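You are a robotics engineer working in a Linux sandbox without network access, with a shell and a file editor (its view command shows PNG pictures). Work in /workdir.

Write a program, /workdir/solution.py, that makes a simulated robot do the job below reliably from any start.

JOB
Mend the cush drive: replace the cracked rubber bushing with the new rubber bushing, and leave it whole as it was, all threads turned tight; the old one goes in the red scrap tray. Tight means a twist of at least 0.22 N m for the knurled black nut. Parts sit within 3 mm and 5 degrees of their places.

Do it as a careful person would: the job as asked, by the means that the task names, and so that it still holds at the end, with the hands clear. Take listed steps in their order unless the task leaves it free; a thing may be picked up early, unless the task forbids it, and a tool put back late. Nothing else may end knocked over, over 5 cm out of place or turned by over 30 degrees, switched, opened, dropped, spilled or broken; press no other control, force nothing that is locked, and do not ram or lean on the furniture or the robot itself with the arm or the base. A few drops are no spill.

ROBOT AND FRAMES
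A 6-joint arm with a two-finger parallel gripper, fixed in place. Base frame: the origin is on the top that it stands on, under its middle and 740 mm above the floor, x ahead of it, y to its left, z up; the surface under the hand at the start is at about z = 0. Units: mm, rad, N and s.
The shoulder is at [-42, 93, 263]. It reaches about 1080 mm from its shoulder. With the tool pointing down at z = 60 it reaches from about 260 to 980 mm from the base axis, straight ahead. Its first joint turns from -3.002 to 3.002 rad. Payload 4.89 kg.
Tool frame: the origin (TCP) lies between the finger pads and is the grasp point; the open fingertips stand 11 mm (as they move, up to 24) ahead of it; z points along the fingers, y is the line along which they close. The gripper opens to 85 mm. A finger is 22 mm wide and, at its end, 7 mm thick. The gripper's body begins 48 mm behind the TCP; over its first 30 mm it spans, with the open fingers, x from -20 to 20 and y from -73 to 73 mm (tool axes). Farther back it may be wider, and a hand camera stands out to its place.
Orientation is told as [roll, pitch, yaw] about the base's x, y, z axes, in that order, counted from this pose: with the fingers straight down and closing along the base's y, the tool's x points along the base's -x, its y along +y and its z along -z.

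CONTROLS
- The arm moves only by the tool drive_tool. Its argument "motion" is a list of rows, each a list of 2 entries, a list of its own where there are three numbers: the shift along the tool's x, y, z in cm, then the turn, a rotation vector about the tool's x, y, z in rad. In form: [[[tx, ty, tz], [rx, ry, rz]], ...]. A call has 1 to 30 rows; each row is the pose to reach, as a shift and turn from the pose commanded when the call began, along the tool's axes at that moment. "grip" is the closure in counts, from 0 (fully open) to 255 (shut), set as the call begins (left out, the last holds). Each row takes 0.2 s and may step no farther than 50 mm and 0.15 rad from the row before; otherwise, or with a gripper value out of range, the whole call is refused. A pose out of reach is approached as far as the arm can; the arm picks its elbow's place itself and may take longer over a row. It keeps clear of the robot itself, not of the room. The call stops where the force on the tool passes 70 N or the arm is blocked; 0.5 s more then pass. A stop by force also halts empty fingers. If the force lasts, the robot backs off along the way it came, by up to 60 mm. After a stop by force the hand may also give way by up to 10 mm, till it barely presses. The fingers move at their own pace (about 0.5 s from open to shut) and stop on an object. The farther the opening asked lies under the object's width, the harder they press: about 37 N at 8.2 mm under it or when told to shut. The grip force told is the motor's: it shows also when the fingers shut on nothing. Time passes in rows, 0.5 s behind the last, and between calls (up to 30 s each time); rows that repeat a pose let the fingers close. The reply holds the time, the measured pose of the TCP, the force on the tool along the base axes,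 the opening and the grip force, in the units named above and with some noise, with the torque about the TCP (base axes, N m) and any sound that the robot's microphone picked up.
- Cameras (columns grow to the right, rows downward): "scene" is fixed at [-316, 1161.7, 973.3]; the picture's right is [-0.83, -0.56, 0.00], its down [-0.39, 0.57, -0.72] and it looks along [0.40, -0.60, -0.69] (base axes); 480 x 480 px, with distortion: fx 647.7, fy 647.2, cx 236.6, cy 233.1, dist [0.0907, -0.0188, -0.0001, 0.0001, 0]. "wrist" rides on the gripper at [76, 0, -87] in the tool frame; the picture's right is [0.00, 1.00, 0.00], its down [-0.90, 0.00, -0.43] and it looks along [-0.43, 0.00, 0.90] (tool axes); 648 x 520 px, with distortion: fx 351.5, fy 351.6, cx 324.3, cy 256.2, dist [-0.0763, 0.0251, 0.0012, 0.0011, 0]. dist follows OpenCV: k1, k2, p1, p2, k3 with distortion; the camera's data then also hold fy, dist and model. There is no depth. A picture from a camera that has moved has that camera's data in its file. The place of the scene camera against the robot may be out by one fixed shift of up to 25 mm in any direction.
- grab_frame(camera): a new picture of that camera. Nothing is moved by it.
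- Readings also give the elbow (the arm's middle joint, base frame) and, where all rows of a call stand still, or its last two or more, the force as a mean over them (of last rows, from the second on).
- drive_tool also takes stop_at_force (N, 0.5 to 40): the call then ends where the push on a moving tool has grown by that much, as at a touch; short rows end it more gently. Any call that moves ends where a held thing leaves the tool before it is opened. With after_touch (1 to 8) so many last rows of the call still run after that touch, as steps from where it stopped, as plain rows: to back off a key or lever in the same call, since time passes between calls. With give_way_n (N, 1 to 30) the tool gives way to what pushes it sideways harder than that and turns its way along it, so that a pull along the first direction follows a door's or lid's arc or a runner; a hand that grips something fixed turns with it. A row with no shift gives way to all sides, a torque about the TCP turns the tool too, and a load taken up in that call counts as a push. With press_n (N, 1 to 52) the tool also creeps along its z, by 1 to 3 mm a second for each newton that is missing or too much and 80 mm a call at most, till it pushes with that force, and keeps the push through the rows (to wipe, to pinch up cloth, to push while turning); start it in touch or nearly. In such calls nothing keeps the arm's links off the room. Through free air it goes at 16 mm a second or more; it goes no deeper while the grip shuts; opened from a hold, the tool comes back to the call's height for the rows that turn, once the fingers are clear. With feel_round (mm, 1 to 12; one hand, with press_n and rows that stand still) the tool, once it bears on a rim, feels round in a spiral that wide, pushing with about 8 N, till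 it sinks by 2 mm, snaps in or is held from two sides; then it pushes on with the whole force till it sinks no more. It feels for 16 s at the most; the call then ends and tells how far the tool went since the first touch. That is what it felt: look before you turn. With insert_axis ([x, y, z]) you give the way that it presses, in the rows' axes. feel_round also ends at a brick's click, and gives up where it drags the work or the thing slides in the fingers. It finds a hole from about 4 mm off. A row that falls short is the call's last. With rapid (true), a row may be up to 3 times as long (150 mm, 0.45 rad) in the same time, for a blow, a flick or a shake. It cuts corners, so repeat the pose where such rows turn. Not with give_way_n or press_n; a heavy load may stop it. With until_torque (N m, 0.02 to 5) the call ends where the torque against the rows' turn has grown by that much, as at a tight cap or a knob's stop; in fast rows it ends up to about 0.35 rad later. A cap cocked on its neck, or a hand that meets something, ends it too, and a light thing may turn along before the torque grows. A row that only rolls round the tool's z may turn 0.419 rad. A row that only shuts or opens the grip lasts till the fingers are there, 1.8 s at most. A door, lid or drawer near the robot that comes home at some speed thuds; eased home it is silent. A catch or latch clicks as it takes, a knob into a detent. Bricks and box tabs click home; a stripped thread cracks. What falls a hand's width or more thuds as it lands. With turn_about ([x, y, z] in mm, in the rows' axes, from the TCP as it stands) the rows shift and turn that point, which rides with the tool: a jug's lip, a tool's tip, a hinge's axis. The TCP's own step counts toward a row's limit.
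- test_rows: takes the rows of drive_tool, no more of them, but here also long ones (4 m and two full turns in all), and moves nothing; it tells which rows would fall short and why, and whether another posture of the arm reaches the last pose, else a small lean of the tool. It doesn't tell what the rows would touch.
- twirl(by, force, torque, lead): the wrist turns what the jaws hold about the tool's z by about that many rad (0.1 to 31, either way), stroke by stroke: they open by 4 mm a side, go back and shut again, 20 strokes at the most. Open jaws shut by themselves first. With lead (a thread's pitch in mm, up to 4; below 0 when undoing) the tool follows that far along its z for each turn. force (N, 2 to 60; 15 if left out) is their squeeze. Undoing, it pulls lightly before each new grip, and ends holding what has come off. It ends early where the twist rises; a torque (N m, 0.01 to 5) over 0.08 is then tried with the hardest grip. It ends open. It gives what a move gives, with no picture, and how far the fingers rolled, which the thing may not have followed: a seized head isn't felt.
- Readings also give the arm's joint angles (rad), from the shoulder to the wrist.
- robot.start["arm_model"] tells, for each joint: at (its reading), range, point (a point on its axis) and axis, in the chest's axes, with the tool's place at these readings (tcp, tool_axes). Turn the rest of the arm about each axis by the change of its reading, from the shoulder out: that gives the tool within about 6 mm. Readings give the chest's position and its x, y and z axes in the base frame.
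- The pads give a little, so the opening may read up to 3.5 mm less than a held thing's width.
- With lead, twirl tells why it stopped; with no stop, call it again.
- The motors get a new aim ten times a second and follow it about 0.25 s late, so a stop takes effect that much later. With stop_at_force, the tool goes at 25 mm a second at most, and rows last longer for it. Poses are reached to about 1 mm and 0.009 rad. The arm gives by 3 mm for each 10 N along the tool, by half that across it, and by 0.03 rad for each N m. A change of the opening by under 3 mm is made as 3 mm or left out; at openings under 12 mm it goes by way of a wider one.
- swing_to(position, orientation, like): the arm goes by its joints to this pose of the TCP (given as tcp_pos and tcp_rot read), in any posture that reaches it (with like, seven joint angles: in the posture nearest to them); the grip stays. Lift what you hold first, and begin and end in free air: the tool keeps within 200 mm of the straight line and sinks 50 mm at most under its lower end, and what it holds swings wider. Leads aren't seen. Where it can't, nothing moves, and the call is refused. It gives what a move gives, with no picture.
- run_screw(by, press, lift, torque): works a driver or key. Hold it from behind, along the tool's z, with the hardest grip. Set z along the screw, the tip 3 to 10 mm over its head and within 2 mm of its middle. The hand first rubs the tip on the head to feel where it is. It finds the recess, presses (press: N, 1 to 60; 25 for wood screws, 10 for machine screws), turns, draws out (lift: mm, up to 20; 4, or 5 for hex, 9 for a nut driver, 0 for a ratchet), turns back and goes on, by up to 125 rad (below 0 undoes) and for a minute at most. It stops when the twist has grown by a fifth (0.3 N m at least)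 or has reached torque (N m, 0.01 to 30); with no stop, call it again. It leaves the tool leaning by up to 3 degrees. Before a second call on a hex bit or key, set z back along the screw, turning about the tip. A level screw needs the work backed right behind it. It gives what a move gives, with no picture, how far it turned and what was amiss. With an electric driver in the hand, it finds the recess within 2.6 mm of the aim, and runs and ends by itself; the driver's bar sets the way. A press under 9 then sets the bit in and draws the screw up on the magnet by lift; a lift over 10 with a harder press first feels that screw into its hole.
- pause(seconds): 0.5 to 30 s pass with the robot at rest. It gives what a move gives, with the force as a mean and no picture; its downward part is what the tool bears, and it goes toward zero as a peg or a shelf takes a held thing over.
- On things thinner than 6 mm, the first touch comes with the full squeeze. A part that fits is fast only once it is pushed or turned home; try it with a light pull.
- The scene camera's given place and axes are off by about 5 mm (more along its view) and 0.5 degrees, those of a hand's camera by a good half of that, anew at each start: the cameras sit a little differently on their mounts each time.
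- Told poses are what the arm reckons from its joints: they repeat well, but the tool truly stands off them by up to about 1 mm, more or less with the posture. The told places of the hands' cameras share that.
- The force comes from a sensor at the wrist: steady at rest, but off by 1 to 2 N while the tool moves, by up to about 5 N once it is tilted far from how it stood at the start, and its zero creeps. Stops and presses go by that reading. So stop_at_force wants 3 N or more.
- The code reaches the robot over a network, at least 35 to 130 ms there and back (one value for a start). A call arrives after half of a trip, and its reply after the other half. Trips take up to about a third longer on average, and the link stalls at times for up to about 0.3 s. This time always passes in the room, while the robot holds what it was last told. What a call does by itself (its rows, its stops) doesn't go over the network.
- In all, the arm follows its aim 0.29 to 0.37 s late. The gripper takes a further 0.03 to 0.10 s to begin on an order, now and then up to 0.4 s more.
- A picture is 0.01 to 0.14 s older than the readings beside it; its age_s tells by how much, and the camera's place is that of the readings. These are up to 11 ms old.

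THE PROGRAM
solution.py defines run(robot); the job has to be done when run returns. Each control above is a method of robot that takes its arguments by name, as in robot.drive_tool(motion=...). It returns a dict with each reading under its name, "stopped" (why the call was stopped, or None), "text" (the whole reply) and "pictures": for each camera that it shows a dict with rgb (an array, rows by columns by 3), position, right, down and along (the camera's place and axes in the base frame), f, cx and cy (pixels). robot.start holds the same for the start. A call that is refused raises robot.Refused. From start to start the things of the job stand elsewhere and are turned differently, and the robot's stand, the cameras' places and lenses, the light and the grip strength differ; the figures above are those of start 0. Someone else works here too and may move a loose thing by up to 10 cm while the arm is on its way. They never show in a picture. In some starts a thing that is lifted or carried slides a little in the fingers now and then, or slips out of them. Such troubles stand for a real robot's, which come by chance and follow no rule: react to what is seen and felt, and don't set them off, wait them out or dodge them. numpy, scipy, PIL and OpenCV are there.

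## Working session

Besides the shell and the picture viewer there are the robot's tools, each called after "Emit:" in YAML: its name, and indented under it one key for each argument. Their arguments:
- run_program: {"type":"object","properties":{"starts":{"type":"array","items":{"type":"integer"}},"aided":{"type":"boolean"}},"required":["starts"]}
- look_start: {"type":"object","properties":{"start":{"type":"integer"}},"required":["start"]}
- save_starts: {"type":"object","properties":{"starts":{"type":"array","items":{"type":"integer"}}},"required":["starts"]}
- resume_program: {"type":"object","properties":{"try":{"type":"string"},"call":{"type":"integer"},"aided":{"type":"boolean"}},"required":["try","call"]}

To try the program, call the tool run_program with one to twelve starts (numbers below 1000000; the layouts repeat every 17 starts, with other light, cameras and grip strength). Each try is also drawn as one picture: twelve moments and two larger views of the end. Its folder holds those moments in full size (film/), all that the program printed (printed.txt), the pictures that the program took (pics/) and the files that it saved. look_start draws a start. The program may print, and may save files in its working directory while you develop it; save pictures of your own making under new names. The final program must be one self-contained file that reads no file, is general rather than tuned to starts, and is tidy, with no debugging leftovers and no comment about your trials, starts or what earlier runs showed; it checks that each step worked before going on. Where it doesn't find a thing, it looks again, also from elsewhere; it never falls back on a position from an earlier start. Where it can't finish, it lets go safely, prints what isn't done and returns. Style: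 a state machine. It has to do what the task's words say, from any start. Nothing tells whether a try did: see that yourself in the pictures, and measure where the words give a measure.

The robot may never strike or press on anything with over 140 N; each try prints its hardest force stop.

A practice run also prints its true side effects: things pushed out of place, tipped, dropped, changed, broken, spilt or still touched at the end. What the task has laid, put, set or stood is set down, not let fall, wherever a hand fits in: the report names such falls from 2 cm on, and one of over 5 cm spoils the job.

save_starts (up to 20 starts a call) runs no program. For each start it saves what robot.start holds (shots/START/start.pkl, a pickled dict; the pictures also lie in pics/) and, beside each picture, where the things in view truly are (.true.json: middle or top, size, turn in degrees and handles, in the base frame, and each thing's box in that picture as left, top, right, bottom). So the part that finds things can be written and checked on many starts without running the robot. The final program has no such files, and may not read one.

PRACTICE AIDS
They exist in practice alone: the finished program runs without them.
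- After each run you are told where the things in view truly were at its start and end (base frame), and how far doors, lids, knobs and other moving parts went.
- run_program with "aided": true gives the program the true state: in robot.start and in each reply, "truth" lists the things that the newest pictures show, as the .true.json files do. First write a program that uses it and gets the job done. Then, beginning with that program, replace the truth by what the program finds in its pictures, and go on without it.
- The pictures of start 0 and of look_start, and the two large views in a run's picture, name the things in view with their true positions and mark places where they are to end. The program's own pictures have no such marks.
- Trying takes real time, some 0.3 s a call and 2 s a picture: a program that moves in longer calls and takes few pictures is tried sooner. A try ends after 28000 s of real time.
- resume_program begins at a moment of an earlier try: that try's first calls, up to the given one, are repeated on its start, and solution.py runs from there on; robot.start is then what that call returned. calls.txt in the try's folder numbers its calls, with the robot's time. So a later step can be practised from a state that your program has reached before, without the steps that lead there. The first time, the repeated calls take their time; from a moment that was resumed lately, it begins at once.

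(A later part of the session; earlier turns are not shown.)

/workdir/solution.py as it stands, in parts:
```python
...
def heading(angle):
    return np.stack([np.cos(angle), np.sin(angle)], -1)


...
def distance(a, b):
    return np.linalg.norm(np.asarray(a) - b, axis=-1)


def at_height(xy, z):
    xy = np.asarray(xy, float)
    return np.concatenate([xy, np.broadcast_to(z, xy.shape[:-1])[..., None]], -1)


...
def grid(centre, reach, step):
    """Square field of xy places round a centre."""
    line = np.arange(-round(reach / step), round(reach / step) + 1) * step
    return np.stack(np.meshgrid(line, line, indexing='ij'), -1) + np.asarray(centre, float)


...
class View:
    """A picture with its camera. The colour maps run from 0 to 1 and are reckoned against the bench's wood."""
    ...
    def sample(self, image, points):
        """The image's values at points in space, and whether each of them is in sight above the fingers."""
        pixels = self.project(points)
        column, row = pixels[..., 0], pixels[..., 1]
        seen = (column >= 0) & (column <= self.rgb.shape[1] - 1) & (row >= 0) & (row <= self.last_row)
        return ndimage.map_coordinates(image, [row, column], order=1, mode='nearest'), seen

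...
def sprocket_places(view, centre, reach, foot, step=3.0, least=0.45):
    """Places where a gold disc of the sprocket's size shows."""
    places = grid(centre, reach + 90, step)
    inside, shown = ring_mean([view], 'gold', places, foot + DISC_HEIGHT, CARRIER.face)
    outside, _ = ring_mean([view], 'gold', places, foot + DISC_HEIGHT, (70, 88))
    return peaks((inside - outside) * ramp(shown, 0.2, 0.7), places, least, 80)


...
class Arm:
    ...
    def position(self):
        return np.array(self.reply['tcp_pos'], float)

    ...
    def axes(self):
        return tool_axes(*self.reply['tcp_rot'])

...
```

Emit:
run_program:
  starts: [224,225,226,227,228,229,230,231,232,233,234,235]

```text
start 224: the program ran to its end; ended at 523 s after 328 calls; force stops 0; side effects: none; picture: runs/060_start224/film.png
truly, at the start (base frame, mm): new rubber bushing middle [398.0, -404.0, 16.0], turned 25.0 degrees; gold sprocket carrier middle [534.0, -315.0, 78.0], turned -45.0 degrees; axle collar middle [534.0, -315.0, 108.0], turned -45.0 degrees; knurled black nut middle [534.0, -315.0, 124.0], turned -45.0 degrees; cracked rubber bushing middle [534.0, -357.0, 61.0], turned -45.0 degrees; red scrap tray inside top [672.0, -474.0, 4.0], turned -45.0 degrees; leaflet middle [699.0, -62.0, 133.0], turned -61.0 degrees; blue brake shoes box middle [230.0, -308.0, 16.0], turned -43.0 degrees; red scrap tray middle [672.0, -474.0, 15.0], turned -45.0 degrees
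truly, at the end (base frame, mm): new rubber bushing middle [534.0, -357.0, 61.0], turned 106.0 degrees; gold sprocket carrier middle [534.0, -315.0, 78.0], turned -45.0 degrees; axle collar middle [534.0, -315.0, 108.0], turned -30.0 degrees; knurled black nut middle [534.0, -315.0, 124.0], turned 109.0 degrees; cracked rubber bushing middle [674.0, -474.0, 20.0], turned -45.0 degrees; red scrap tray inside top [672.0, -474.0, 4.0], turned -45.0 degrees; leaflet middle [699.0, -62.0, 133.0], turned -61.0 degrees; red scrap tray middle [672.0, -474.0, 15.0], turned -45.0 degrees; blue brake shoes box middle [230.0, -308.0, 16.0], turned -43.0 degrees
The cush drive is mended; its nut took a twist of 0.42 N m.

start 225: the program ran to its end; ended at 513 s after 322 calls; force stops 0; side effects: none; picture: runs/060_start225/film.png
truly, at the start (base frame, mm): new rubber bushing middle [650.0, -351.0, 16.0], turned 18.0 degrees; black rubber bushing middle [492.0, -399.0, 61.0], turned 135.0 degrees; black rubber bushing middle [534.0, -357.0, 61.0], turned 135.0 degrees; gold sprocket carrier middle [492.0, -357.0, 78.0], turned 135.0 degrees; axle collar middle [492.0, -357.0, 108.0], turned 135.0 degrees; knurled black nut middle [492.0, -357.0, 124.0], turned 135.0 degrees; cracked rubber bushing middle [492.0, -315.0, 61.0], turned 135.0 degrees; red scrap tray inside top [354.0, -198.0, 4.0], turned 135.0 degrees; small yellow marked gear middle [484.0, -25.0, 9.0], turned 130.0 degrees; red scrap tray middle [354.0, -198.0, 15.0], turned 135.0 degrees
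truly, at the end (base frame, mm): black rubber bushing middle [492.0, -399.0, 61.0], turned 135.0 degrees; black rubber bushing middle [534.0, -357.0, 61.0], turned 135.0 degrees; gold sprocket carrier middle [492.0, -357.0, 78.0], turned 135.0 degrees; axle collar middle [492.0, -357.0, 108.0], turned 135.0 degrees; knurled black nut middle [492.0, -357.0, 124.0], turned -63.0 degrees; cracked rubber bushing middle [353.0, -198.0, 20.0], turned 135.0 degrees; red scrap tray inside top [354.0, -198.0, 4.0], turned 135.0 degrees; leaflet middle [231.0, -452.0, 133.0], turned 118.0 degrees; red scrap tray middle [354.0, -198.0, 15.0], turned 135.0 degrees; blue brake shoes box middle [796.0, -364.0, 16.0], turned 137.0 degrees
The cush drive is mended; its nut took a twist of 0.52 N m.

start 226: the program ran to its end; ended at 506 s after 318 calls; force stops 0; side effects: none; picture: runs/060_start226/film.png
truly, at the start (base frame, mm): new rubber bushing middle [463.0, -138.0, 16.0], turned -42.0 degrees; gold sprocket carrier middle [600.0, -145.0, 78.0], turned 0.0 degrees; axle collar middle [600.0, -145.0, 108.0], turned 0.0 degrees; knurled black nut middle [600.0, -145.0, 124.0], turned 0.0 degrees; cracked rubber bushing middle [630.0, -174.0, 61.0], turned 0.0 degrees; red scrap tray inside top [810.0, -160.0, 4.0], turned 0.0 degrees; leaflet middle [709.0, 156.0, 133.0], turned 7.0 degrees
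truly, at the end (base frame, mm): new rubber bushing middle [630.0, -174.0, 61.0], turned 59.0 degrees; gold sprocket carrier middle [600.0, -145.0, 78.0], turned 0.0 degrees; axle collar middle [600.0, -145.0, 108.0], turned 2.0 degrees; knurled black nut middle [600.0, -145.0, 124.0], turned 141.0 degrees; cracked rubber bushing middle [812.0, -159.0, 20.0], turned 0.0 degrees; red scrap tray inside top [810.0, -160.0, 4.0], turned 0.0 degrees; red scrap tray middle [810.0, -160.0, 15.0], turned 0.0 degrees; leaflet middle [709.0, 156.0, 133.0], turned 7.0 degrees; blue brake shoes box middle [380.0, -355.0, 16.0], turned 2.0 degrees
The cush drive is mended; its nut took a twist of 0.39 N m.

start 227: the program ran to its end; ended at 528 s after 321 calls; force stops 0; side effects: none; picture: runs/060_start227/film.png
truly, at the start (base frame, mm): new rubber bushing middle [311.0, -394.0, 16.0], turned -98.0 degrees; black rubber bushing middle [414.0, -392.0, 61.0], turned 135.0 degrees; black rubber bushing middle [498.0, -392.0, 61.0], turned 135.0 degrees; gold sprocket carrier middle [456.0, -392.0, 78.0], turned 135.0 degrees; axle collar middle [456.0, -392.0, 108.0], turned 135.0 degrees; knurled black nut middle [456.0, -392.0, 124.0], turned 135.0 degrees; red scrap tray inside top [318.0, -233.0, 4.0], turned 135.0 degrees; leaflet middle [240.0, -617.0, 133.0], turned 133.0 degrees; red scrap tray middle [318.0, -233.0, 15.0], turned 135.0 degrees
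truly, at the end (base frame, mm): black rubber bushing middle [498.0, -392.0, 61.0], turned 135.0 degrees; gold sprocket carrier middle [456.0, -392.0, 78.0], turned 135.0 degrees; axle collar middle [456.0, -392.0, 108.0], turned 136.0 degrees; knurled black nut middle [456.0, -392.0, 124.0], turned -73.0 degrees; cracked rubber bushing middle [318.0, -232.0, 20.0], turned 135.0 degrees; red scrap tray inside top [318.0, -233.0, 4.0], turned 135.0 degrees; red scrap tray middle [318.0, -233.0, 15.0], turned 135.0 degrees; leaflet middle [240.0, -617.0, 133.0], turned 133.0 degrees; blue brake shoes box middle [760.0, -399.0, 16.0], turned 137.0 degrees
The cush drive is mended; its nut took a twist of 0.50 N m.

start 228: the program ran to its end; ended at 506 s after 327 calls; force stops 0; side effects: none; picture: runs/060_start228/film.png
truly, at the start (base frame, mm): new rubber bushing middle [525.0, -417.0, 16.0], turned -74.0 degrees; black rubber bushing middle [379.0, -357.0, 61.0], turned 135.0 degrees; black rubber bushing middle [463.0, -357.0, 61.0], turned 135.0 degrees; gold sprocket carrier middle [421.0, -357.0, 78.0], turned 135.0 degrees; axle collar middle [421.0, -357.0, 108.0], turned 135.0 degrees; knurled black nut middle [421.0, -357.0, 124.0], turned 135.0 degrees; red scrap tray inside top [283.0, -198.0, 4.0], turned 135.0 degrees; leaflet middle [246.0, -491.0, 133.0], turned 136.0 degrees
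truly, at the end (base frame, mm): black rubber bushing middle [463.0, -357.0, 61.0], turned 135.0 degrees; gold sprocket carrier middle [421.0, -357.0, 78.0], turned 135.0 degrees; axle collar middle [421.0, -357.0, 108.0], turned 151.0 degrees; knurled black nut middle [421.0, -357.0, 124.0], turned -85.0 degrees; cracked rubber bushing middle [282.0, -197.0, 20.0], turned 136.0 degrees; red scrap tray inside top [283.0, -198.0, 4.0], turned 135.0 degrees; leaflet middle [246.0, -491.0, 133.0], turned 136.0 degrees; red scrap tray middle [283.0, -198.0, 15.0], turned 135.0 degrees; blue brake shoes box middle [725.0, -364.0, 16.0], turned 137.0 degrees
The cush drive is mended; its nut took a twist of 0.41 N m.

start 229: the program ran to its end; ended at 534 s after 329 calls; force stops 0; side effects: none; picture: runs/060_start229/film.png
truly, at the start (base frame, mm): new rubber bushing middle [257.0, -360.0, 16.0], turned -82.0 degrees; black rubber bushing middle [463.0, -357.0, 61.0], turned 135.0 degrees; gold sprocket carrier middle [421.0, -357.0, 78.0], turned 135.0 degrees; axle collar middle [421.0, -357.0, 108.0], turned 135.0 degrees; knurled black nut middle [421.0, -357.0, 124.0], turned 135.0 degrees; red scrap tray inside top [283.0, -198.0, 4.0], turned 135.0 degrees
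truly, at the end (base frame, mm): black rubber bushing middle [463.0, -357.0, 61.0], turned 135.0 degrees; gold sprocket carrier middle [421.0, -357.0, 78.0], turned 135.0 degrees; axle collar middle [421.0, -357.0, 108.0], turned 150.0 degrees; knurled black nut middle [421.0, -357.0, 124.0], turned -59.0 degrees; cracked rubber bushing middle [280.0, -198.0, 20.0], turned 135.0 degrees; red scrap tray inside top [283.0, -198.0, 4.0], turned 135.0 degrees; red scrap tray middle [283.0, -198.0, 15.0], turned 135.0 degrees; leaflet middle [139.0, -546.0, 133.0], turned 148.0 degrees; blue brake shoes box middle [725.0, -364.0, 16.0], turned 137.0 degrees
The cush drive is mended; its nut took a twist of 0.43 N m.

start 230: the program ran to its end; ended at 518 s after 341 calls; force stops 0; side effects: none; picture: runs/060_start230/film.png
truly, at the start (base frame, mm): new rubber bushing middle [561.0, -194.0, 16.0], turned 79.0 degrees; black rubber bushing middle [534.0, -273.0, 61.0], turned -45.0 degrees; black rubber bushing middle [492.0, -315.0, 61.0], turned -45.0 degrees; gold sprocket carrier middle [534.0, -315.0, 78.0], turned -45.0 degrees; axle collar middle [534.0, -315.0, 108.0], turned -45.0 degrees; knurled black nut middle [534.0, -315.0, 124.0], turned -45.0 degrees; red scrap tray inside top [672.0, -474.0, 4.0], turned -45.0 degrees; blue brake shoes box middle [230.0, -308.0, 16.0], turned -43.0 degrees
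truly, at the end (base frame, mm): black rubber bushing middle [534.0, -273.0, 61.0], turned -45.0 degrees; black rubber bushing middle [492.0, -315.0, 61.0], turned -45.0 degrees; gold sprocket carrier middle [534.0, -315.0, 78.0], turned -45.0 degrees; axle collar middle [534.0, -315.0, 108.0], turned -30.0 degrees; knurled black nut middle [534.0, -315.0, 124.0], turned 106.0 degrees; cracked rubber bushing middle [673.0, -474.0, 20.0], turned -45.0 degrees; red scrap tray inside top [672.0, -474.0, 4.0], turned -45.0 degrees; red scrap tray middle [672.0, -474.0, 15.0], turned -45.0 degrees; leaflet middle [812.0, -148.0, 133.0], turned -62.0 degrees
The cush drive is mended; its nut took a twist of 0.42 N m.

start 231: the program ran to its end; ended at 538 s after 339 calls; force stops 0; side effects: none; picture: runs/060_start231/film.png
truly, at the start (base frame, mm): new rubber bushing middle [893.0, -121.0, 16.0], turned -179.0 degrees; black rubber bushing middle [630.0, -25.0, 61.0], turned -180.0 degrees; gold sprocket carrier middle [600.0, -55.0, 78.0], turned -180.0 degrees; axle collar middle [600.0, -55.0, 108.0], turned -180.0 degrees; knurled black nut middle [600.0, -55.0, 124.0], turned -180.0 degrees; cracked rubber bushing middle [570.0, -25.0, 61.0], turned -180.0 degrees; red scrap tray inside top [390.0, -40.0, 4.0], turned -180.0 degrees; small yellow marked gear middle [360.0, 175.0, 9.0], turned 175.0 degrees; red scrap tray middle [390.0, -40.0, 15.0], turned -180.0 degrees
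truly, at the end (base frame, mm): black rubber bushing middle [630.0, -25.0, 61.0], turned -180.0 degrees; gold sprocket carrier middle [600.0, -55.0, 78.0], turned -180.0 degrees; axle collar middle [600.0, -55.0, 108.0], turned -165.0 degrees; knurled black nut middle [600.0, -55.0, 124.0], turned -87.0 degrees; cracked rubber bushing middle [389.0, -41.0, 20.0], turned 180.0 degrees; red scrap tray inside top [390.0, -40.0, 4.0], turned 180.0 degrees; leaflet middle [660.0, -318.0, 133.0], turned 174.0 degrees; red scrap tray middle [390.0, -40.0, 15.0], turned 180.0 degrees; blue brake shoes box middle [820.0, 155.0, 16.0], turned -178.0 degrees
PARK (sprocket carrier): the part slipped out of the fingers
The cush drive is mended; its nut took a twist of 0.46 N m.

start 232: the program ran to its end; ended at 553 s after 329 calls; force stops 0; side effects: none; picture: runs/060_start232/film.png
truly, at the start (base frame, mm): new rubber bushing middle [745.0, 52.0, 16.0], turned -122.0 degrees; black rubber bushing middle [570.0, 65.0, 61.0], turned -180.0 degrees; black rubber bushing middle [630.0, 125.0, 61.0], turned -180.0 degrees; gold sprocket carrier middle [600.0, 95.0, 78.0], turned -180.0 degrees; axle collar middle [600.0, 95.0, 108.0], turned -180.0 degrees; knurled black nut middle [600.0, 95.0, 124.0], turned -180.0 degrees; red scrap tray inside top [390.0, 110.0, 4.0], turned -180.0 degrees; leaflet middle [689.0, -173.0, 133.0], turned -165.0 degrees; red scrap tray middle [390.0, 110.0, 15.0], turned -180.0 degrees
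truly, at the end (base frame, mm): black rubber bushing middle [630.0, 125.0, 61.0], turned -180.0 degrees; gold sprocket carrier middle [600.0, 95.0, 78.0], turned -180.0 degrees; axle collar middle [600.0, 95.0, 108.0], turned -164.0 degrees; knurled black nut middle [600.0, 95.0, 124.0], turned -28.0 degrees; cracked rubber bushing middle [389.0, 109.0, 20.0], turned 180.0 degrees; red scrap tray inside top [390.0, 110.0, 4.0], turned -180.0 degrees; leaflet middle [689.0, -173.0, 133.0], turned -165.0 degrees; red scrap tray middle [390.0, 110.0, 15.0], turned -180.0 degrees; blue brake shoes box middle [820.0, 305.0, 16.0], turned -178.0 degrees
The cush drive is mended; its nut took a twist of 0.39 N m.

start 233: the program ran to its end; ended at 504 s after 328 calls; force stops 0; side effects: none; picture: runs/060_start233/film.png
truly, at the start (base frame, mm): new rubber bushing middle [645.0, -273.0, 16.0], turned 76.0 degrees; black rubber bushing middle [450.0, -357.0, 61.0], turned 135.0 degrees; black rubber bushing middle [492.0, -399.0, 61.0], turned 135.0 degrees; black rubber bushing middle [534.0, -357.0, 61.0], turned 135.0 degrees; gold sprocket carrier middle [492.0, -357.0, 78.0], turned 135.0 degrees; axle collar middle [492.0, -357.0, 108.0], turned 135.0 degrees; knurled black nut middle [492.0, -357.0, 124.0], turned 135.0 degrees; red scrap tray inside top [354.0, -198.0, 4.0], turned 135.0 degrees; leaflet middle [312.0, -566.0, 133.0], turned 118.0 degrees
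truly, at the end (base frame, mm): black rubber bushing middle [492.0, -399.0, 61.0], turned 135.0 degrees; black rubber bushing middle [534.0, -357.0, 61.0], turned 135.0 degrees; gold sprocket carrier middle [491.0, -357.0, 78.0], turned 135.0 degrees; axle collar middle [492.0, -357.0, 108.0], turned 134.0 degrees; knurled black nut middle [492.0, -357.0, 124.0], turned -58.0 degrees; cracked rubber bushing middle [351.0, -197.0, 20.0], turned 135.0 degrees; red scrap tray inside top [354.0, -198.0, 4.0], turned 135.0 degrees; leaflet middle [312.0, -566.0, 133.0], turned 118.0 degrees; red scrap tray middle [354.0, -198.0, 15.0], turned 135.0 degrees; blue brake shoes box middle [796.0, -364.0, 16.0], turned 137.0 degrees
The cush drive is mended; its nut took a twist of 0.38 N m.

start 234: the program ran to its end; ended at 615 s after 382 calls; force stops 0; side effects: none; picture: runs/060_start234/film.png
truly, at the start (base frame, mm): new rubber bushing middle [291.0, 696.0, 16.0], turned -148.0 degrees; black rubber bushing middle [185.0, 630.0, 61.0], turned -90.0 degrees; black rubber bushing middle [125.0, 630.0, 61.0], turned -90.0 degrees; gold sprocket carrier middle [155.0, 600.0, 78.0], turned -90.0 degrees; axle collar middle [155.0, 600.0, 108.0], turned -90.0 degrees; knurled black nut middle [155.0, 600.0, 124.0], turned -90.0 degrees; red scrap tray inside top [140.0, 390.0, 4.0], turned -90.0 degrees; leaflet middle [487.0, 698.0, 133.0], turned -101.0 degrees; red scrap tray middle [140.0, 390.0, 15.0], turned -90.0 degrees
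truly, at the end (base frame, mm): black rubber bushing middle [185.0, 630.0, 61.0], turned -90.0 degrees; black rubber bushing middle [125.0, 630.0, 61.0], turned -90.0 degrees; gold sprocket carrier middle [155.0, 600.0, 78.0], turned -90.0 degrees; axle collar middle [155.0, 600.0, 108.0], turned -77.0 degrees; knurled black nut middle [155.0, 600.0, 124.0], turned 4.0 degrees; cracked rubber bushing middle [142.0, 390.0, 20.0], turned -90.0 degrees; red scrap tray inside top [140.0, 390.0, 4.0], turned -90.0 degrees; red scrap tray middle [140.0, 390.0, 15.0], turned -90.0 degrees; leaflet middle [487.0, 698.0, 133.0], turned -101.0 degrees; blue brake shoes box middle [-55.0, 820.0, 16.0], turned -88.0 degrees
PICK_UP (new bushing): it has been moved
FIT (new bushing): the part slipped out of the fingers
The cush drive is mended; its nut took a twist of 0.44 N m.

start 235: the program ran to its end; ended at 615 s after 383 calls; force stops 0; side effects: none; picture: runs/060_start235/film.png
truly, at the start (base frame, mm): new rubber bushing middle [348.0, 360.0, 16.0], turned 40.0 degrees; gold sprocket carrier middle [357.0, 492.0, 78.0], turned -135.0 degrees; axle collar middle [357.0, 492.0, 108.0], turned -135.0 degrees; knurled black nut middle [357.0, 492.0, 124.0], turned -135.0 degrees; cracked rubber bushing middle [315.0, 492.0, 61.0], turned -135.0 degrees; red scrap tray inside top [198.0, 354.0, 4.0], turned -135.0 degrees; leaflet middle [488.0, 238.0, 133.0], turned -144.0 degrees
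truly, at the end (base frame, mm): new rubber bushing middle [315.0, 492.0, 61.0], turned -102.0 degrees; gold sprocket carrier middle [357.0, 492.0, 78.0], turned -135.0 degrees; axle collar middle [357.0, 492.0, 108.0], turned -135.0 degrees; knurled black nut middle [357.0, 492.0, 124.0], turned 35.0 degrees; cracked rubber bushing middle [198.0, 352.0, 20.0], turned -135.0 degrees; red scrap tray inside top [198.0, 354.0, 4.0], turned -135.0 degrees; leaflet middle [488.0, 238.0, 133.0], turned -144.0 degrees; red scrap tray middle [198.0, 354.0, 15.0], turned -135.0 degrees; blue brake shoes box middle [364.0, 796.0, 16.0], turned -133.0 degrees
PICK_UP (new bushing): it has been moved
The cush drive is mended; its nut took a twist of 0.50 N m.
```

Emit:
run_program:
  starts: [236,237,238,239,240,241,242,243,244,245,246,247]

```text
start 236: the program ran to its end; ended at 521 s after 320 calls; force stops 0; side effects: none; picture: runs/061_start236/film.png
truly, at the start (base frame, mm): new rubber bushing middle [733.0, -216.0, 16.0], turned -100.0 degrees; black rubber bushing middle [485.0, -322.0, 61.0], turned 135.0 degrees; black rubber bushing middle [569.0, -322.0, 61.0], turned 135.0 degrees; gold sprocket carrier middle [527.0, -322.0, 78.0], turned 135.0 degrees; axle collar middle [527.0, -322.0, 108.0], turned 135.0 degrees; knurled black nut middle [527.0, -322.0, 124.0], turned 135.0 degrees; red scrap tray inside top [389.0, -163.0, 4.0], turned 135.0 degrees; leaflet middle [241.0, -437.0, 133.0], turned 128.0 degrees; red scrap tray middle [389.0, -163.0, 15.0], turned 135.0 degrees
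truly, at the end (base frame, mm): black rubber bushing middle [569.0, -322.0, 61.0], turned 135.0 degrees; gold sprocket carrier middle [527.0, -322.0, 78.0], turned 135.0 degrees; axle collar middle [527.0, -322.0, 108.0], turned 135.0 degrees; knurled black nut middle [527.0, -322.0, 124.0], turned -58.0 degrees; cracked rubber bushing middle [388.0, -163.0, 20.0], turned 135.0 degrees; red scrap tray inside top [389.0, -163.0, 4.0], turned 135.0 degrees; red scrap tray middle [389.0, -163.0, 15.0], turned 135.0 degrees; leaflet middle [241.0, -437.0, 133.0], turned 128.0 degrees; blue brake shoes box middle [831.0, -329.0, 16.0], turned 137.0 degrees
The cush drive is mended; its nut took a twist of 0.44 N m.

start 237: the program ran to its end; ended at 737 s after 456 calls; force stops 0; side effects: none; picture: runs/061_start237/film.png
truly, at the start (base frame, mm): new rubber bushing middle [207.0, 775.0, 16.0], turned -93.0 degrees; black rubber bushing middle [175.0, 580.0, 61.0], turned -90.0 degrees; gold sprocket carrier middle [205.0, 550.0, 78.0], turned -90.0 degrees; axle collar middle [205.0, 550.0, 108.0], turned -90.0 degrees; knurled black nut middle [205.0, 550.0, 124.0], turned -90.0 degrees; cracked rubber bushing middle [175.0, 520.0, 61.0], turned -90.0 degrees; red scrap tray inside top [190.0, 340.0, 4.0], turned -90.0 degrees
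truly, at the end (base frame, mm): black rubber bushing middle [175.0, 580.0, 61.0], turned -90.0 degrees; gold sprocket carrier middle [205.0, 550.0, 78.0], turned -90.0 degrees; axle collar middle [205.0, 550.0, 108.0], turned -44.0 degrees; knurled black nut middle [205.0, 550.0, 124.0], turned 53.0 degrees; cracked rubber bushing middle [191.0, 340.0, 20.0], turned -90.0 degrees; red scrap tray inside top [190.0, 340.0, 4.0], turned -90.0 degrees; leaflet middle [423.0, 497.0, 133.0], turned -90.0 degrees; red scrap tray middle [190.0, 340.0, 15.0], turned -90.0 degrees; blue brake shoes box middle [-5.0, 770.0, 16.0], turned -88.0 degrees
FIT (new bushing): the part slipped out of the fingers
FIT (new bushing): the part slipped out of the fingers
The cush drive is mended; its nut took a twist of 0.43 N m.

start 238: the program ran to its end; ended at 536 s after 331 calls; force stops 0; side effects: none; picture: runs/061_start238/film.png
truly, at the start (base frame, mm): new rubber bushing middle [278.0, 594.0, 16.0], turned -83.0 degrees; black rubber bushing middle [125.0, 630.0, 61.0], turned -90.0 degrees; gold sprocket carrier middle [155.0, 600.0, 78.0], turned -90.0 degrees; axle collar middle [155.0, 600.0, 108.0], turned -90.0 degrees; knurled black nut middle [155.0, 600.0, 124.0], turned -90.0 degrees; red scrap tray inside top [140.0, 390.0, 4.0], turned -90.0 degrees; red scrap tray middle [140.0, 390.0, 15.0], turned -90.0 degrees; blue brake shoes box middle [-55.0, 820.0, 16.0], turned -88.0 degrees
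truly, at the end (base frame, mm): black rubber bushing middle [125.0, 630.0, 61.0], turned -90.0 degrees; gold sprocket carrier middle [155.0, 600.0, 78.0], turned -90.0 degrees; axle collar middle [155.0, 600.0, 108.0], turned -106.0 degrees; knurled black nut middle [155.0, 600.0, 124.0], turned 63.0 degrees; cracked rubber bushing middle [140.0, 390.0, 20.0], turned -90.0 degrees; red scrap tray inside top [140.0, 390.0, 4.0], turned -90.0 degrees; red scrap tray middle [140.0, 390.0, 15.0], turned -90.0 degrees; leaflet middle [474.0, 552.0, 133.0], turned -81.0 degrees; blue brake shoes box middle [-55.0, 820.0, 16.0], turned -88.0 degrees
The cush drive is mended; its nut took a twist of 0.48 N m.

start 239: the program ran to its end; ended at 623 s after 399 calls; force stops 0; side effects: none; picture: runs/061_start239/film.png
truly, at the start (base frame, mm): new rubber bushing middle [671.0, -338.0, 16.0], turned 127.0 degrees; black rubber bushing middle [534.0, -273.0, 61.0], turned -45.0 degrees; black rubber bushing middle [492.0, -315.0, 61.0], turned -45.0 degrees; gold sprocket carrier middle [534.0, -315.0, 78.0], turned -45.0 degrees; axle collar middle [534.0, -315.0, 108.0], turned -45.0 degrees; knurled black nut middle [534.0, -315.0, 124.0], turned -45.0 degrees; red scrap tray inside top [672.0, -474.0, 4.0], turned -45.0 degrees; blue brake shoes box middle [230.0, -308.0, 16.0], turned -43.0 degrees; small yellow marked gear middle [541.0, -647.0, 9.0], turned -50.0 degrees
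truly, at the end (base frame, mm): black rubber bushing middle [534.0, -273.0, 61.0], turned -45.0 degrees; black rubber bushing middle [492.0, -315.0, 61.0], turned -45.0 degrees; gold sprocket carrier middle [534.0, -315.0, 78.0], turned -45.0 degrees; axle collar middle [534.0, -315.0, 108.0], turned -26.0 degrees; knurled black nut middle [534.0, -315.0, 124.0], turned 108.0 degrees; cracked rubber bushing middle [673.0, -473.0, 20.0], turned -45.0 degrees; red scrap tray inside top [672.0, -474.0, 4.0], turned -45.0 degrees; leaflet middle [737.0, -140.0, 133.0], turned -43.0 degrees; red scrap tray middle [672.0, -474.0, 15.0], turned -45.0 degrees
FIT (collar): the part slipped out of the fingers
FIT (collar): the part slipped out of the fingers
The cush drive is mended; its nut took a twist of 0.50 N m.

start 240: the program ran to its end; ended at 558 s after 356 calls; force stops 0; side effects: none; picture: runs/061_start240/film.png
truly, at the start (base frame, mm): new rubber bushing middle [261.0, -476.0, 16.0], turned -167.0 degrees; black rubber bushing middle [392.0, -414.0, 61.0], turned -45.0 degrees; black rubber bushing middle [350.0, -456.0, 61.0], turned -45.0 degrees; gold sprocket carrier middle [392.0, -456.0, 78.0], turned -45.0 degrees; axle collar middle [392.0, -456.0, 108.0], turned -45.0 degrees; knurled black nut middle [392.0, -456.0, 124.0], turned -45.0 degrees; red scrap tray inside top [530.0, -615.0, 4.0], turned -45.0 degrees; leaflet middle [642.0, -342.0, 133.0], turned -53.0 degrees
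truly, at the end (base frame, mm): black rubber bushing middle [392.0, -414.0, 61.0], turned -45.0 degrees; black rubber bushing middle [350.0, -456.0, 61.0], turned -45.0 degrees; gold sprocket carrier middle [393.0, -456.0, 78.0], turned -45.0 degrees; axle collar middle [393.0, -456.0, 108.0], turned -41.0 degrees; knurled black nut middle [392.0, -456.0, 124.0], turned 15.0 degrees; cracked rubber bushing middle [532.0, -615.0, 20.0], turned -45.0 degrees; red scrap tray inside top [530.0, -615.0, 4.0], turned -45.0 degrees; leaflet middle [642.0, -342.0, 133.0], turned -53.0 degrees; red scrap tray middle [530.0, -615.0, 15.0], turned -45.0 degrees
PARK (nut): the part slipped out of the fingers
The cush drive is mended; its nut took a twist of 0.42 N m.

start 241: the program ran to its end; ended at 506 s after 322 calls; force stops 0; side effects: none; picture: runs/061_start241/film.png
truly, at the start (base frame, mm): new rubber bushing middle [398.0, -404.0, 16.0], turned 25.0 degrees; black rubber bushing middle [576.0, -315.0, 61.0], turned -45.0 degrees; black rubber bushing middle [534.0, -273.0, 61.0], turned -45.0 degrees; black rubber bushing middle [492.0, -315.0, 61.0], turned -45.0 degrees; gold sprocket carrier middle [534.0, -315.0, 78.0], turned -45.0 degrees; axle collar middle [534.0, -315.0, 108.0], turned -45.0 degrees; knurled black nut middle [534.0, -315.0, 124.0], turned -45.0 degrees; cracked rubber bushing middle [534.0, -357.0, 61.0], turned -45.0 degrees; red scrap tray inside top [672.0, -474.0, 4.0], turned -45.0 degrees; leaflet middle [699.0, -62.0, 133.0], turned -61.0 degrees
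truly, at the end (base frame, mm): new rubber bushing middle [534.0, -357.0, 61.0], turned 112.0 degrees; black rubber bushing middle [576.0, -315.0, 61.0], turned -45.0 degrees; black rubber bushing middle [492.0, -315.0, 61.0], turned -45.0 degrees; gold sprocket carrier middle [534.0, -315.0, 78.0], turned -45.0 degrees; axle collar middle [534.0, -315.0, 108.0], turned -61.0 degrees; knurled black nut middle [534.0, -315.0, 124.0], turned 31.0 degrees; cracked rubber bushing middle [673.0, -473.0, 20.0], turned -45.0 degrees; red scrap tray inside top [672.0, -474.0, 4.0], turned -45.0 degrees; leaflet middle [699.0, -62.0, 133.0], turned -61.0 degrees; red scrap tray middle [672.0, -474.0, 15.0], turned -45.0 degrees; blue brake shoes box middle [230.0, -308.0, 16.0], turned -43.0 degrees
The cush drive is mended; its nut took a twist of 0.44 N m.

start 242: the program ran to its end; ended at 572 s after 365 calls; force stops 0; side effects: none; picture: runs/061_start242/film.png
truly, at the start (base frame, mm): new rubber bushing middle [650.0, -351.0, 16.0], turned 18.0 degrees; black rubber bushing middle [449.0, -357.0, 61.0], turned 135.0 degrees; black rubber bushing middle [533.0, -357.0, 61.0], turned 135.0 degrees; gold sprocket carrier middle [491.0, -357.0, 78.0], turned 135.0 degrees; axle collar middle [491.0, -357.0, 108.0], turned 135.0 degrees; knurled black nut middle [491.0, -357.0, 124.0], turned 135.0 degrees; red scrap tray inside top [354.0, -198.0, 4.0], turned 135.0 degrees; leaflet middle [231.0, -452.0, 133.0], turned 117.0 degrees; red scrap tray middle [354.0, -198.0, 15.0], turned 135.0 degrees
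truly, at the end (base frame, mm): black rubber bushing middle [533.0, -357.0, 61.0], turned 135.0 degrees; gold sprocket carrier middle [491.0, -357.0, 78.0], turned 135.0 degrees; axle collar middle [491.0, -357.0, 108.0], turned 135.0 degrees; knurled black nut middle [491.0, -357.0, 124.0], turned -59.0 degrees; cracked rubber bushing middle [351.0, -199.0, 20.0], turned 135.0 degrees; red scrap tray inside top [354.0, -198.0, 4.0], turned 135.0 degrees; leaflet middle [231.0, -452.0, 133.0], turned 117.0 degrees; red scrap tray middle [354.0, -198.0, 15.0], turned 135.0 degrees; blue brake shoes box middle [795.0, -364.0, 16.0], turned 137.0 degrees
FIT (new bushing): the part slipped out of the fingers
The cush drive is mended; its nut took a twist of 0.38 N m.

start 243: the program ran to its end; ended at 529 s after 329 calls; force stops 0; side effects: none; picture: runs/061_start243/film.png
truly, at the start (base frame, mm): new rubber bushing middle [463.0, -138.0, 16.0], turned -42.0 degrees; black rubber bushing middle [630.0, -115.0, 61.0], turned 0.0 degrees; black rubber bushing middle [570.0, -174.0, 61.0], turned 0.0 degrees; gold sprocket carrier middle [600.0, -145.0, 78.0], turned 0.0 degrees; axle collar middle [600.0, -145.0, 108.0], turned 0.0 degrees; knurled black nut middle [600.0, -145.0, 124.0], turned 0.0 degrees; cracked rubber bushing middle [630.0, -174.0, 61.0], turned 0.0 degrees; red scrap tray inside top [810.0, -160.0, 4.0], turned 0.0 degrees; blue brake shoes box middle [380.0, -355.0, 16.0], turned 2.0 degrees
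truly, at the end (base frame, mm): new rubber bushing middle [630.0, -175.0, 61.0], turned 60.0 degrees; black rubber bushing middle [630.0, -115.0, 61.0], turned 0.0 degrees; gold sprocket carrier middle [600.0, -145.0, 78.0], turned 0.0 degrees; axle collar middle [600.0, -145.0, 108.0], turned 1.0 degrees; knurled black nut middle [600.0, -145.0, 124.0], turned 140.0 degrees; cracked rubber bushing middle [809.0, -159.0, 20.0], turned 0.0 degrees; red scrap tray inside top [810.0, -160.0, 4.0], turned 0.0 degrees; red scrap tray middle [810.0, -160.0, 15.0], turned 0.0 degrees; leaflet middle [709.0, 156.0, 133.0], turned 7.0 degrees; blue brake shoes box middle [380.0, -355.0, 16.0], turned 2.0 degrees
The cush drive is mended; its nut took a twist of 0.39 N m.

start 244: the program ran to its end; ended at 806 s after 516 calls; force stops 0; side effects: none; picture: runs/061_start244/film.png
truly, at the start (base frame, mm): new rubber bushing middle [311.0, -394.0, 16.0], turned -98.0 degrees; black rubber bushing middle [498.0, -392.0, 61.0], turned 135.0 degrees; gold sprocket carrier middle [456.0, -392.0, 78.0], turned 135.0 degrees; axle collar middle [456.0, -392.0, 108.0], turned 135.0 degrees; knurled black nut middle [456.0, -392.0, 124.0], turned 135.0 degrees; red scrap tray inside top [318.0, -233.0, 4.0], turned 135.0 degrees; red scrap tray middle [318.0, -233.0, 15.0], turned 135.0 degrees; small yellow marked gear middle [449.0, -60.0, 9.0], turned 130.0 degrees
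truly, at the end (base frame, mm): black rubber bushing middle [498.0, -392.0, 61.0], turned 135.0 degrees; gold sprocket carrier middle [456.0, -392.0, 78.0], turned 135.0 degrees; axle collar middle [456.0, -392.0, 108.0], turned -2.0 degrees; knurled black nut middle [456.0, -392.0, 124.0], turned -59.0 degrees; cracked rubber bushing middle [316.0, -232.0, 20.0], turned 135.0 degrees; red scrap tray inside top [318.0, -233.0, 4.0], turned 135.0 degrees; red scrap tray middle [318.0, -233.0, 15.0], turned 135.0 degrees; leaflet middle [239.0, -618.0, 133.0], turned 132.0 degrees; blue brake shoes box middle [760.0, -400.0, 16.0], turned 137.0 degrees
PARK (collar): the part slipped out of the fingers
FIT (sprocket carrier): the part slipped out of the fingers
FISH_OUT (collar): the part slipped out of the fingers
PARK (collar): the part slipped out of the fingers
The cush drive is mended; its nut took a twist of 0.44 N m.

start 245: the program ran to its end; ended at 585 s after 365 calls; force stops 0; side effects: none; picture: runs/061_start245/film.png
truly, at the start (base frame, mm): new rubber bushing middle [525.0, -417.0, 16.0], turned -74.0 degrees; black rubber bushing middle [463.0, -357.0, 61.0], turned 135.0 degrees; gold sprocket carrier middle [421.0, -357.0, 78.0], turned 135.0 degrees; axle collar middle [421.0, -357.0, 108.0], turned 135.0 degrees; knurled black nut middle [421.0, -357.0, 124.0], turned 135.0 degrees; cracked rubber bushing middle [421.0, -315.0, 61.0], turned 135.0 degrees; red scrap tray inside top [283.0, -198.0, 4.0], turned 135.0 degrees; small yellow marked gear middle [414.0, -25.0, 9.0], turned 130.0 degrees; red scrap tray middle [283.0, -198.0, 15.0], turned 135.0 degrees
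truly, at the end (base frame, mm): black rubber bushing middle [463.0, -357.0, 61.0], turned 135.0 degrees; gold sprocket carrier middle [421.0, -357.0, 78.0], turned 135.0 degrees; axle collar middle [421.0, -357.0, 108.0], turned 150.0 degrees; knurled black nut middle [421.0, -357.0, 124.0], turned -88.0 degrees; cracked rubber bushing middle [282.0, -197.0, 20.0], turned 135.0 degrees; red scrap tray inside top [283.0, -198.0, 4.0], turned 135.0 degrees; leaflet middle [247.0, -491.0, 133.0], turned 136.0 degrees; red scrap tray middle [283.0, -198.0, 15.0], turned 135.0 degrees; blue brake shoes box middle [725.0, -364.0, 16.0], turned 137.0 degrees
PICK_UP (sprocket carrier): it has been moved
The cush drive is mended; its nut took a twist of 0.57 N m.

start 246: the program ran to its end; ended at 565 s after 386 calls; force stops 0; side effects: none; picture: runs/061_start246/film.png
truly, at the start (base frame, mm): new rubber bushing middle [257.0, -360.0, 16.0], turned -82.0 degrees; black rubber bushing middle [463.0, -357.0, 61.0], turned 135.0 degrees; gold sprocket carrier middle [421.0, -357.0, 78.0], turned 135.0 degrees; axle collar middle [421.0, -357.0, 108.0], turned 135.0 degrees; knurled black nut middle [421.0, -357.0, 124.0], turned 135.0 degrees; red scrap tray inside top [283.0, -198.0, 4.0], turned 135.0 degrees; red scrap tray middle [283.0, -198.0, 15.0], turned 135.0 degrees; small yellow marked gear middle [414.0, -25.0, 9.0], turned 130.0 degrees
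truly, at the end (base frame, mm): black rubber bushing middle [463.0, -357.0, 61.0], turned 135.0 degrees; gold sprocket carrier middle [421.0, -357.0, 78.0], turned 135.0 degrees; axle collar middle [421.0, -357.0, 108.0], turned 135.0 degrees; knurled black nut middle [421.0, -357.0, 124.0], turned -59.0 degrees; cracked rubber bushing middle [282.0, -197.0, 20.0], turned 135.0 degrees; red scrap tray inside top [283.0, -198.0, 4.0], turned 135.0 degrees; red scrap tray middle [283.0, -198.0, 15.0], turned 135.0 degrees; leaflet middle [139.0, -546.0, 133.0], turned 148.0 degrees; blue brake shoes box middle [725.0, -364.0, 16.0], turned 137.0 degrees
FIT (new bushing): the part slipped out of the fingers
PICK_UP (new bushing): it has been moved
The cush drive is mended; its nut took a twist of 0.58 N m.

start 247: the program ran to its end; ended at 523 s after 339 calls; force stops 0; side effects: none; picture: runs/061_start247/film.png
truly, at the start (base frame, mm): new rubber bushing middle [561.0, -194.0, 16.0], turned 79.0 degrees; black rubber bushing middle [492.0, -315.0, 61.0], turned -45.0 degrees; gold sprocket carrier middle [534.0, -315.0, 78.0], turned -45.0 degrees; axle collar middle [534.0, -315.0, 108.0], turned -45.0 degrees; knurled black nut middle [534.0, -315.0, 124.0], turned -45.0 degrees; red scrap tray inside top [672.0, -474.0, 4.0], turned -45.0 degrees
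truly, at the end (base frame, mm): black rubber bushing middle [492.0, -315.0, 61.0], turned -45.0 degrees; gold sprocket carrier middle [534.0, -314.0, 78.0], turned -45.0 degrees; axle collar middle [534.0, -314.0, 108.0], turned -30.0 degrees; knurled black nut middle [534.0, -315.0, 124.0], turned 107.0 degrees; cracked rubber bushing middle [672.0, -473.0, 20.0], turned -45.0 degrees; red scrap tray inside top [672.0, -474.0, 4.0], turned -45.0 degrees; red scrap tray middle [672.0, -474.0, 15.0], turned -45.0 degrees; leaflet middle [812.0, -148.0, 133.0], turned -62.0 degrees; blue brake shoes box middle [230.0, -308.0, 16.0], turned -43.0 degrees
The cush drive is mended; its nut took a twist of 0.43 N m.
```

```bash
cd /workdir && cat > /tmp/chk.py <<'E'
import sys, json, glob, numpy as np, cv2
from PIL import Image
sys.path.insert(0,'/workdir')
import solution as S
def load(p):
    j=json.load(open(p.replace('.png','.json'))); j['rgb']=np.array(Image.open(p).convert('RGB')); return S.View(j)
tiles=[]
for d in sorted(glob.glob('/workdir/runs/06[01]_start*')):
    fs=sorted(glob.glob(d+'/pics/*_wrist.png'))
    last=load(fs[-4])
    mid=last.position+last.axes[:,2]*(last.position[2]-94)/-last.axes[2,2]
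    axle=S.sprocket_places(last,mid[:2],150,57,1)[0]
    for p in fs[::-1]:
        v=load(p)
        g,seen=v.sample(v.gold,S.at_height(axle+50*S.heading(S.EVERY_WAY),94))
        if seen.all() and g.mean()<0.05 and 270<v.position[2]<330 and S.distance(v.position[:2],axle)<85: break
    P=S.at_height(S.grid(axle,70,0.7),77)
    t=np.stack([v.sample(v.rgb[...,c].astype(float),P)[0] for c in range(3)],-1)
    t=np.ascontiguousarray(np.clip(t*1.3,0,255).astype(np.uint8))
    cv2.putText(t,d[-3:],(2,14),0,0.5,(255,255,0),1); tiles.append(t)
Image.fromarray(np.vstack([np.hstack(tiles[i:i+6]) for i in range(0,24,6)])).save('/workdir/view/hubs.png')
E
python3 /tmp/chk.py; md5sum solution.py runs/061_start247/solution.py; for r in runs/06[01]_*; do grep -c "slipped" $r/printed.txt; done | sort | uniq -c; for r in runs/06[01]_*; do grep -c "been moved" $r/printed.txt; done | sort | uniq -c; grep -ho "twist of [0-9.]*" runs/06[01]_*/printed.txt | sort | sed -n '1p;$p'
```

```text
8e83adec933e2d4b3be3d7299afdf8d2  solution.py
8e83adec933e2d4b3be3d7299afdf8d2  runs/061_start247/solution.py
     16 0
      5 1
      2 2
      1 4
     20 0
      4 1
twist of 0.38
twist of 0.58
```

View /workdir/view/hubs.png

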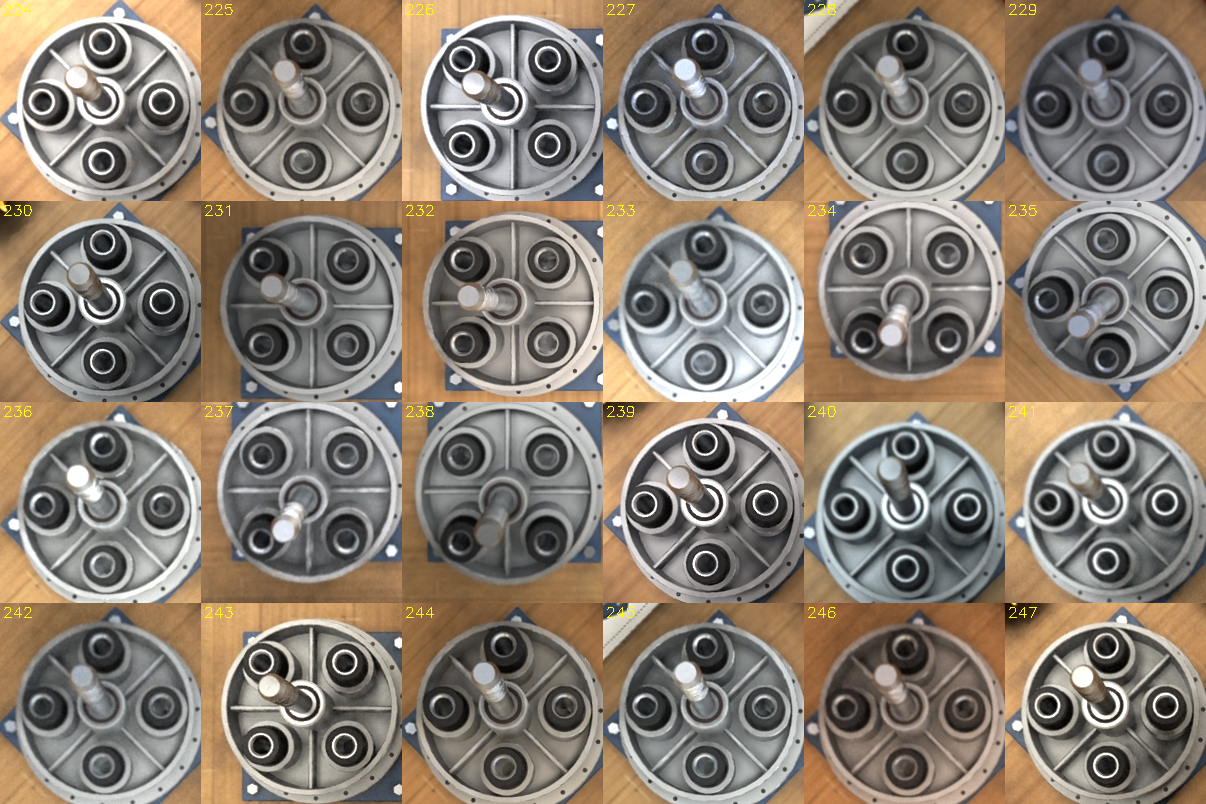

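View /workdir/runs/061_start244/film.png

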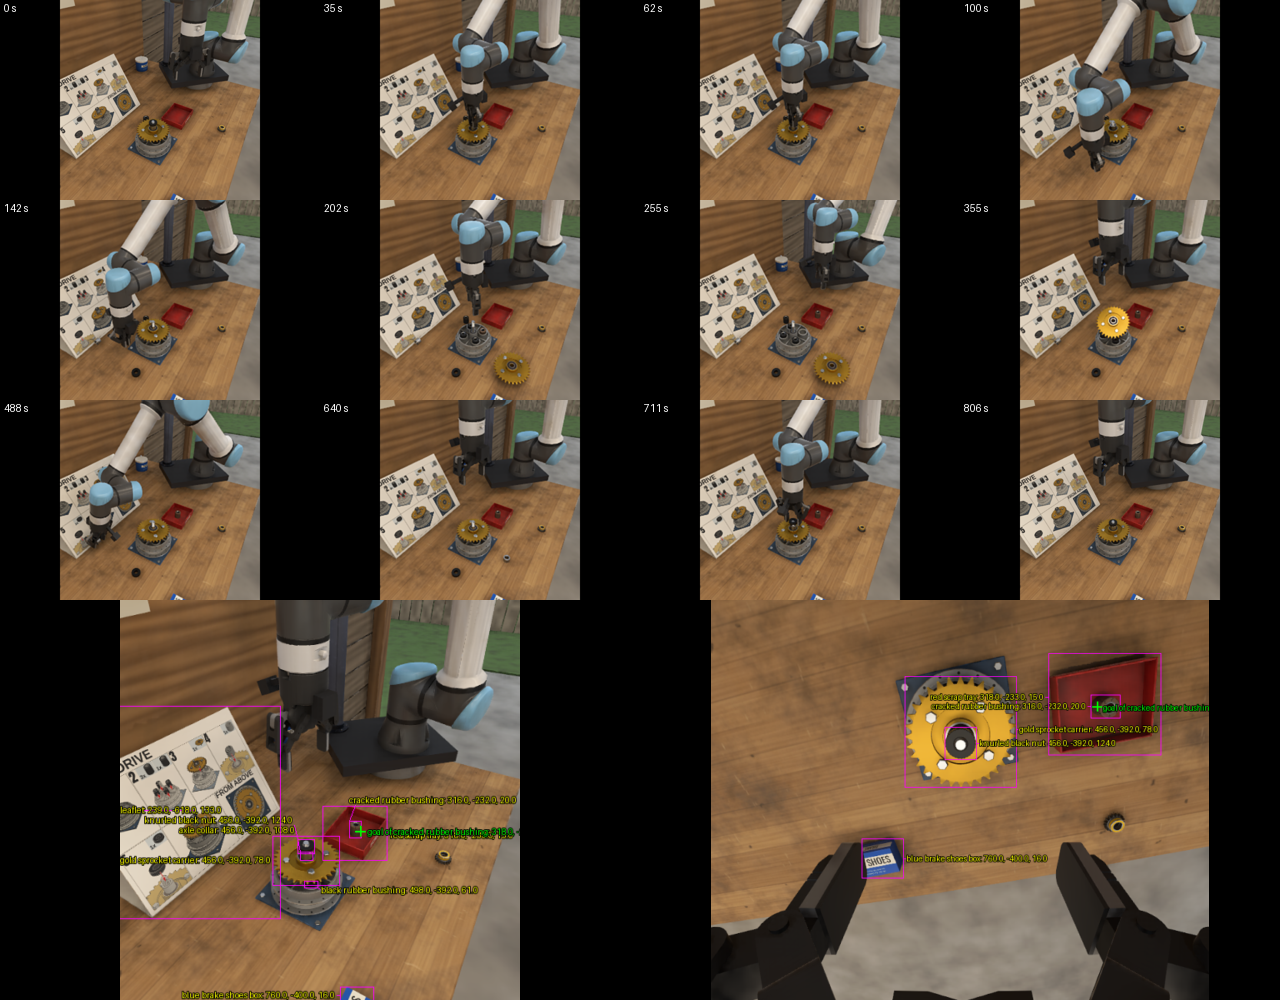

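```bash
cd /workdir && for r in runs/041_*; do echo "## $r"; tail -8 $r/printed.txt | cut -c1-150; done; head -8 solution.py
```

```text
## runs/041_start57
PICK_UP (nut): it has been moved
The cush drive is mended.
## runs/041_start58
The cush drive is mended.
## runs/041_start59
The cush drive is mended.
## runs/041_start60
PARK (collar): the part slipped out of the fingers
PARK (collar): the part slipped out of the fingers
FIT (sprocket carrier): the part slipped out of the fingers
SEARCH (sprocket carrier): it is nowhere to be seen within reach
SEARCH (sprocket carrier): it is nowhere to be seen within reach
Not done: the sprocket carrier was to be home in the drive, and is out of sight.
Not done: the collar was to be home in the drive, and is on the bench.
Not done: the nut was to be home in the drive, and is on the bench.
## runs/041_start61
SCRAP (cracked bushing): the part slipped out of the fingers
PICK_UP (sprocket carrier): it has been moved
The cush drive is mended.
## runs/041_start62
The cush drive is mended.
"""Mends the cush drive: swaps its cracked rubber bushing for the new one and builds it up again.

The program is a state machine (class Job). It finds the drive, trues the hand camera on the carrier's bolts,
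and then works through a list of moves, each of which takes one part from where it is to where it has to go.
After every move, and after every mishap, it looks all round the drive to see where that part really is.
Lengths are in mm and angles in rad, in the robot's base frame; the bench top is z = 0.
"""
from contextlib import suppress
```

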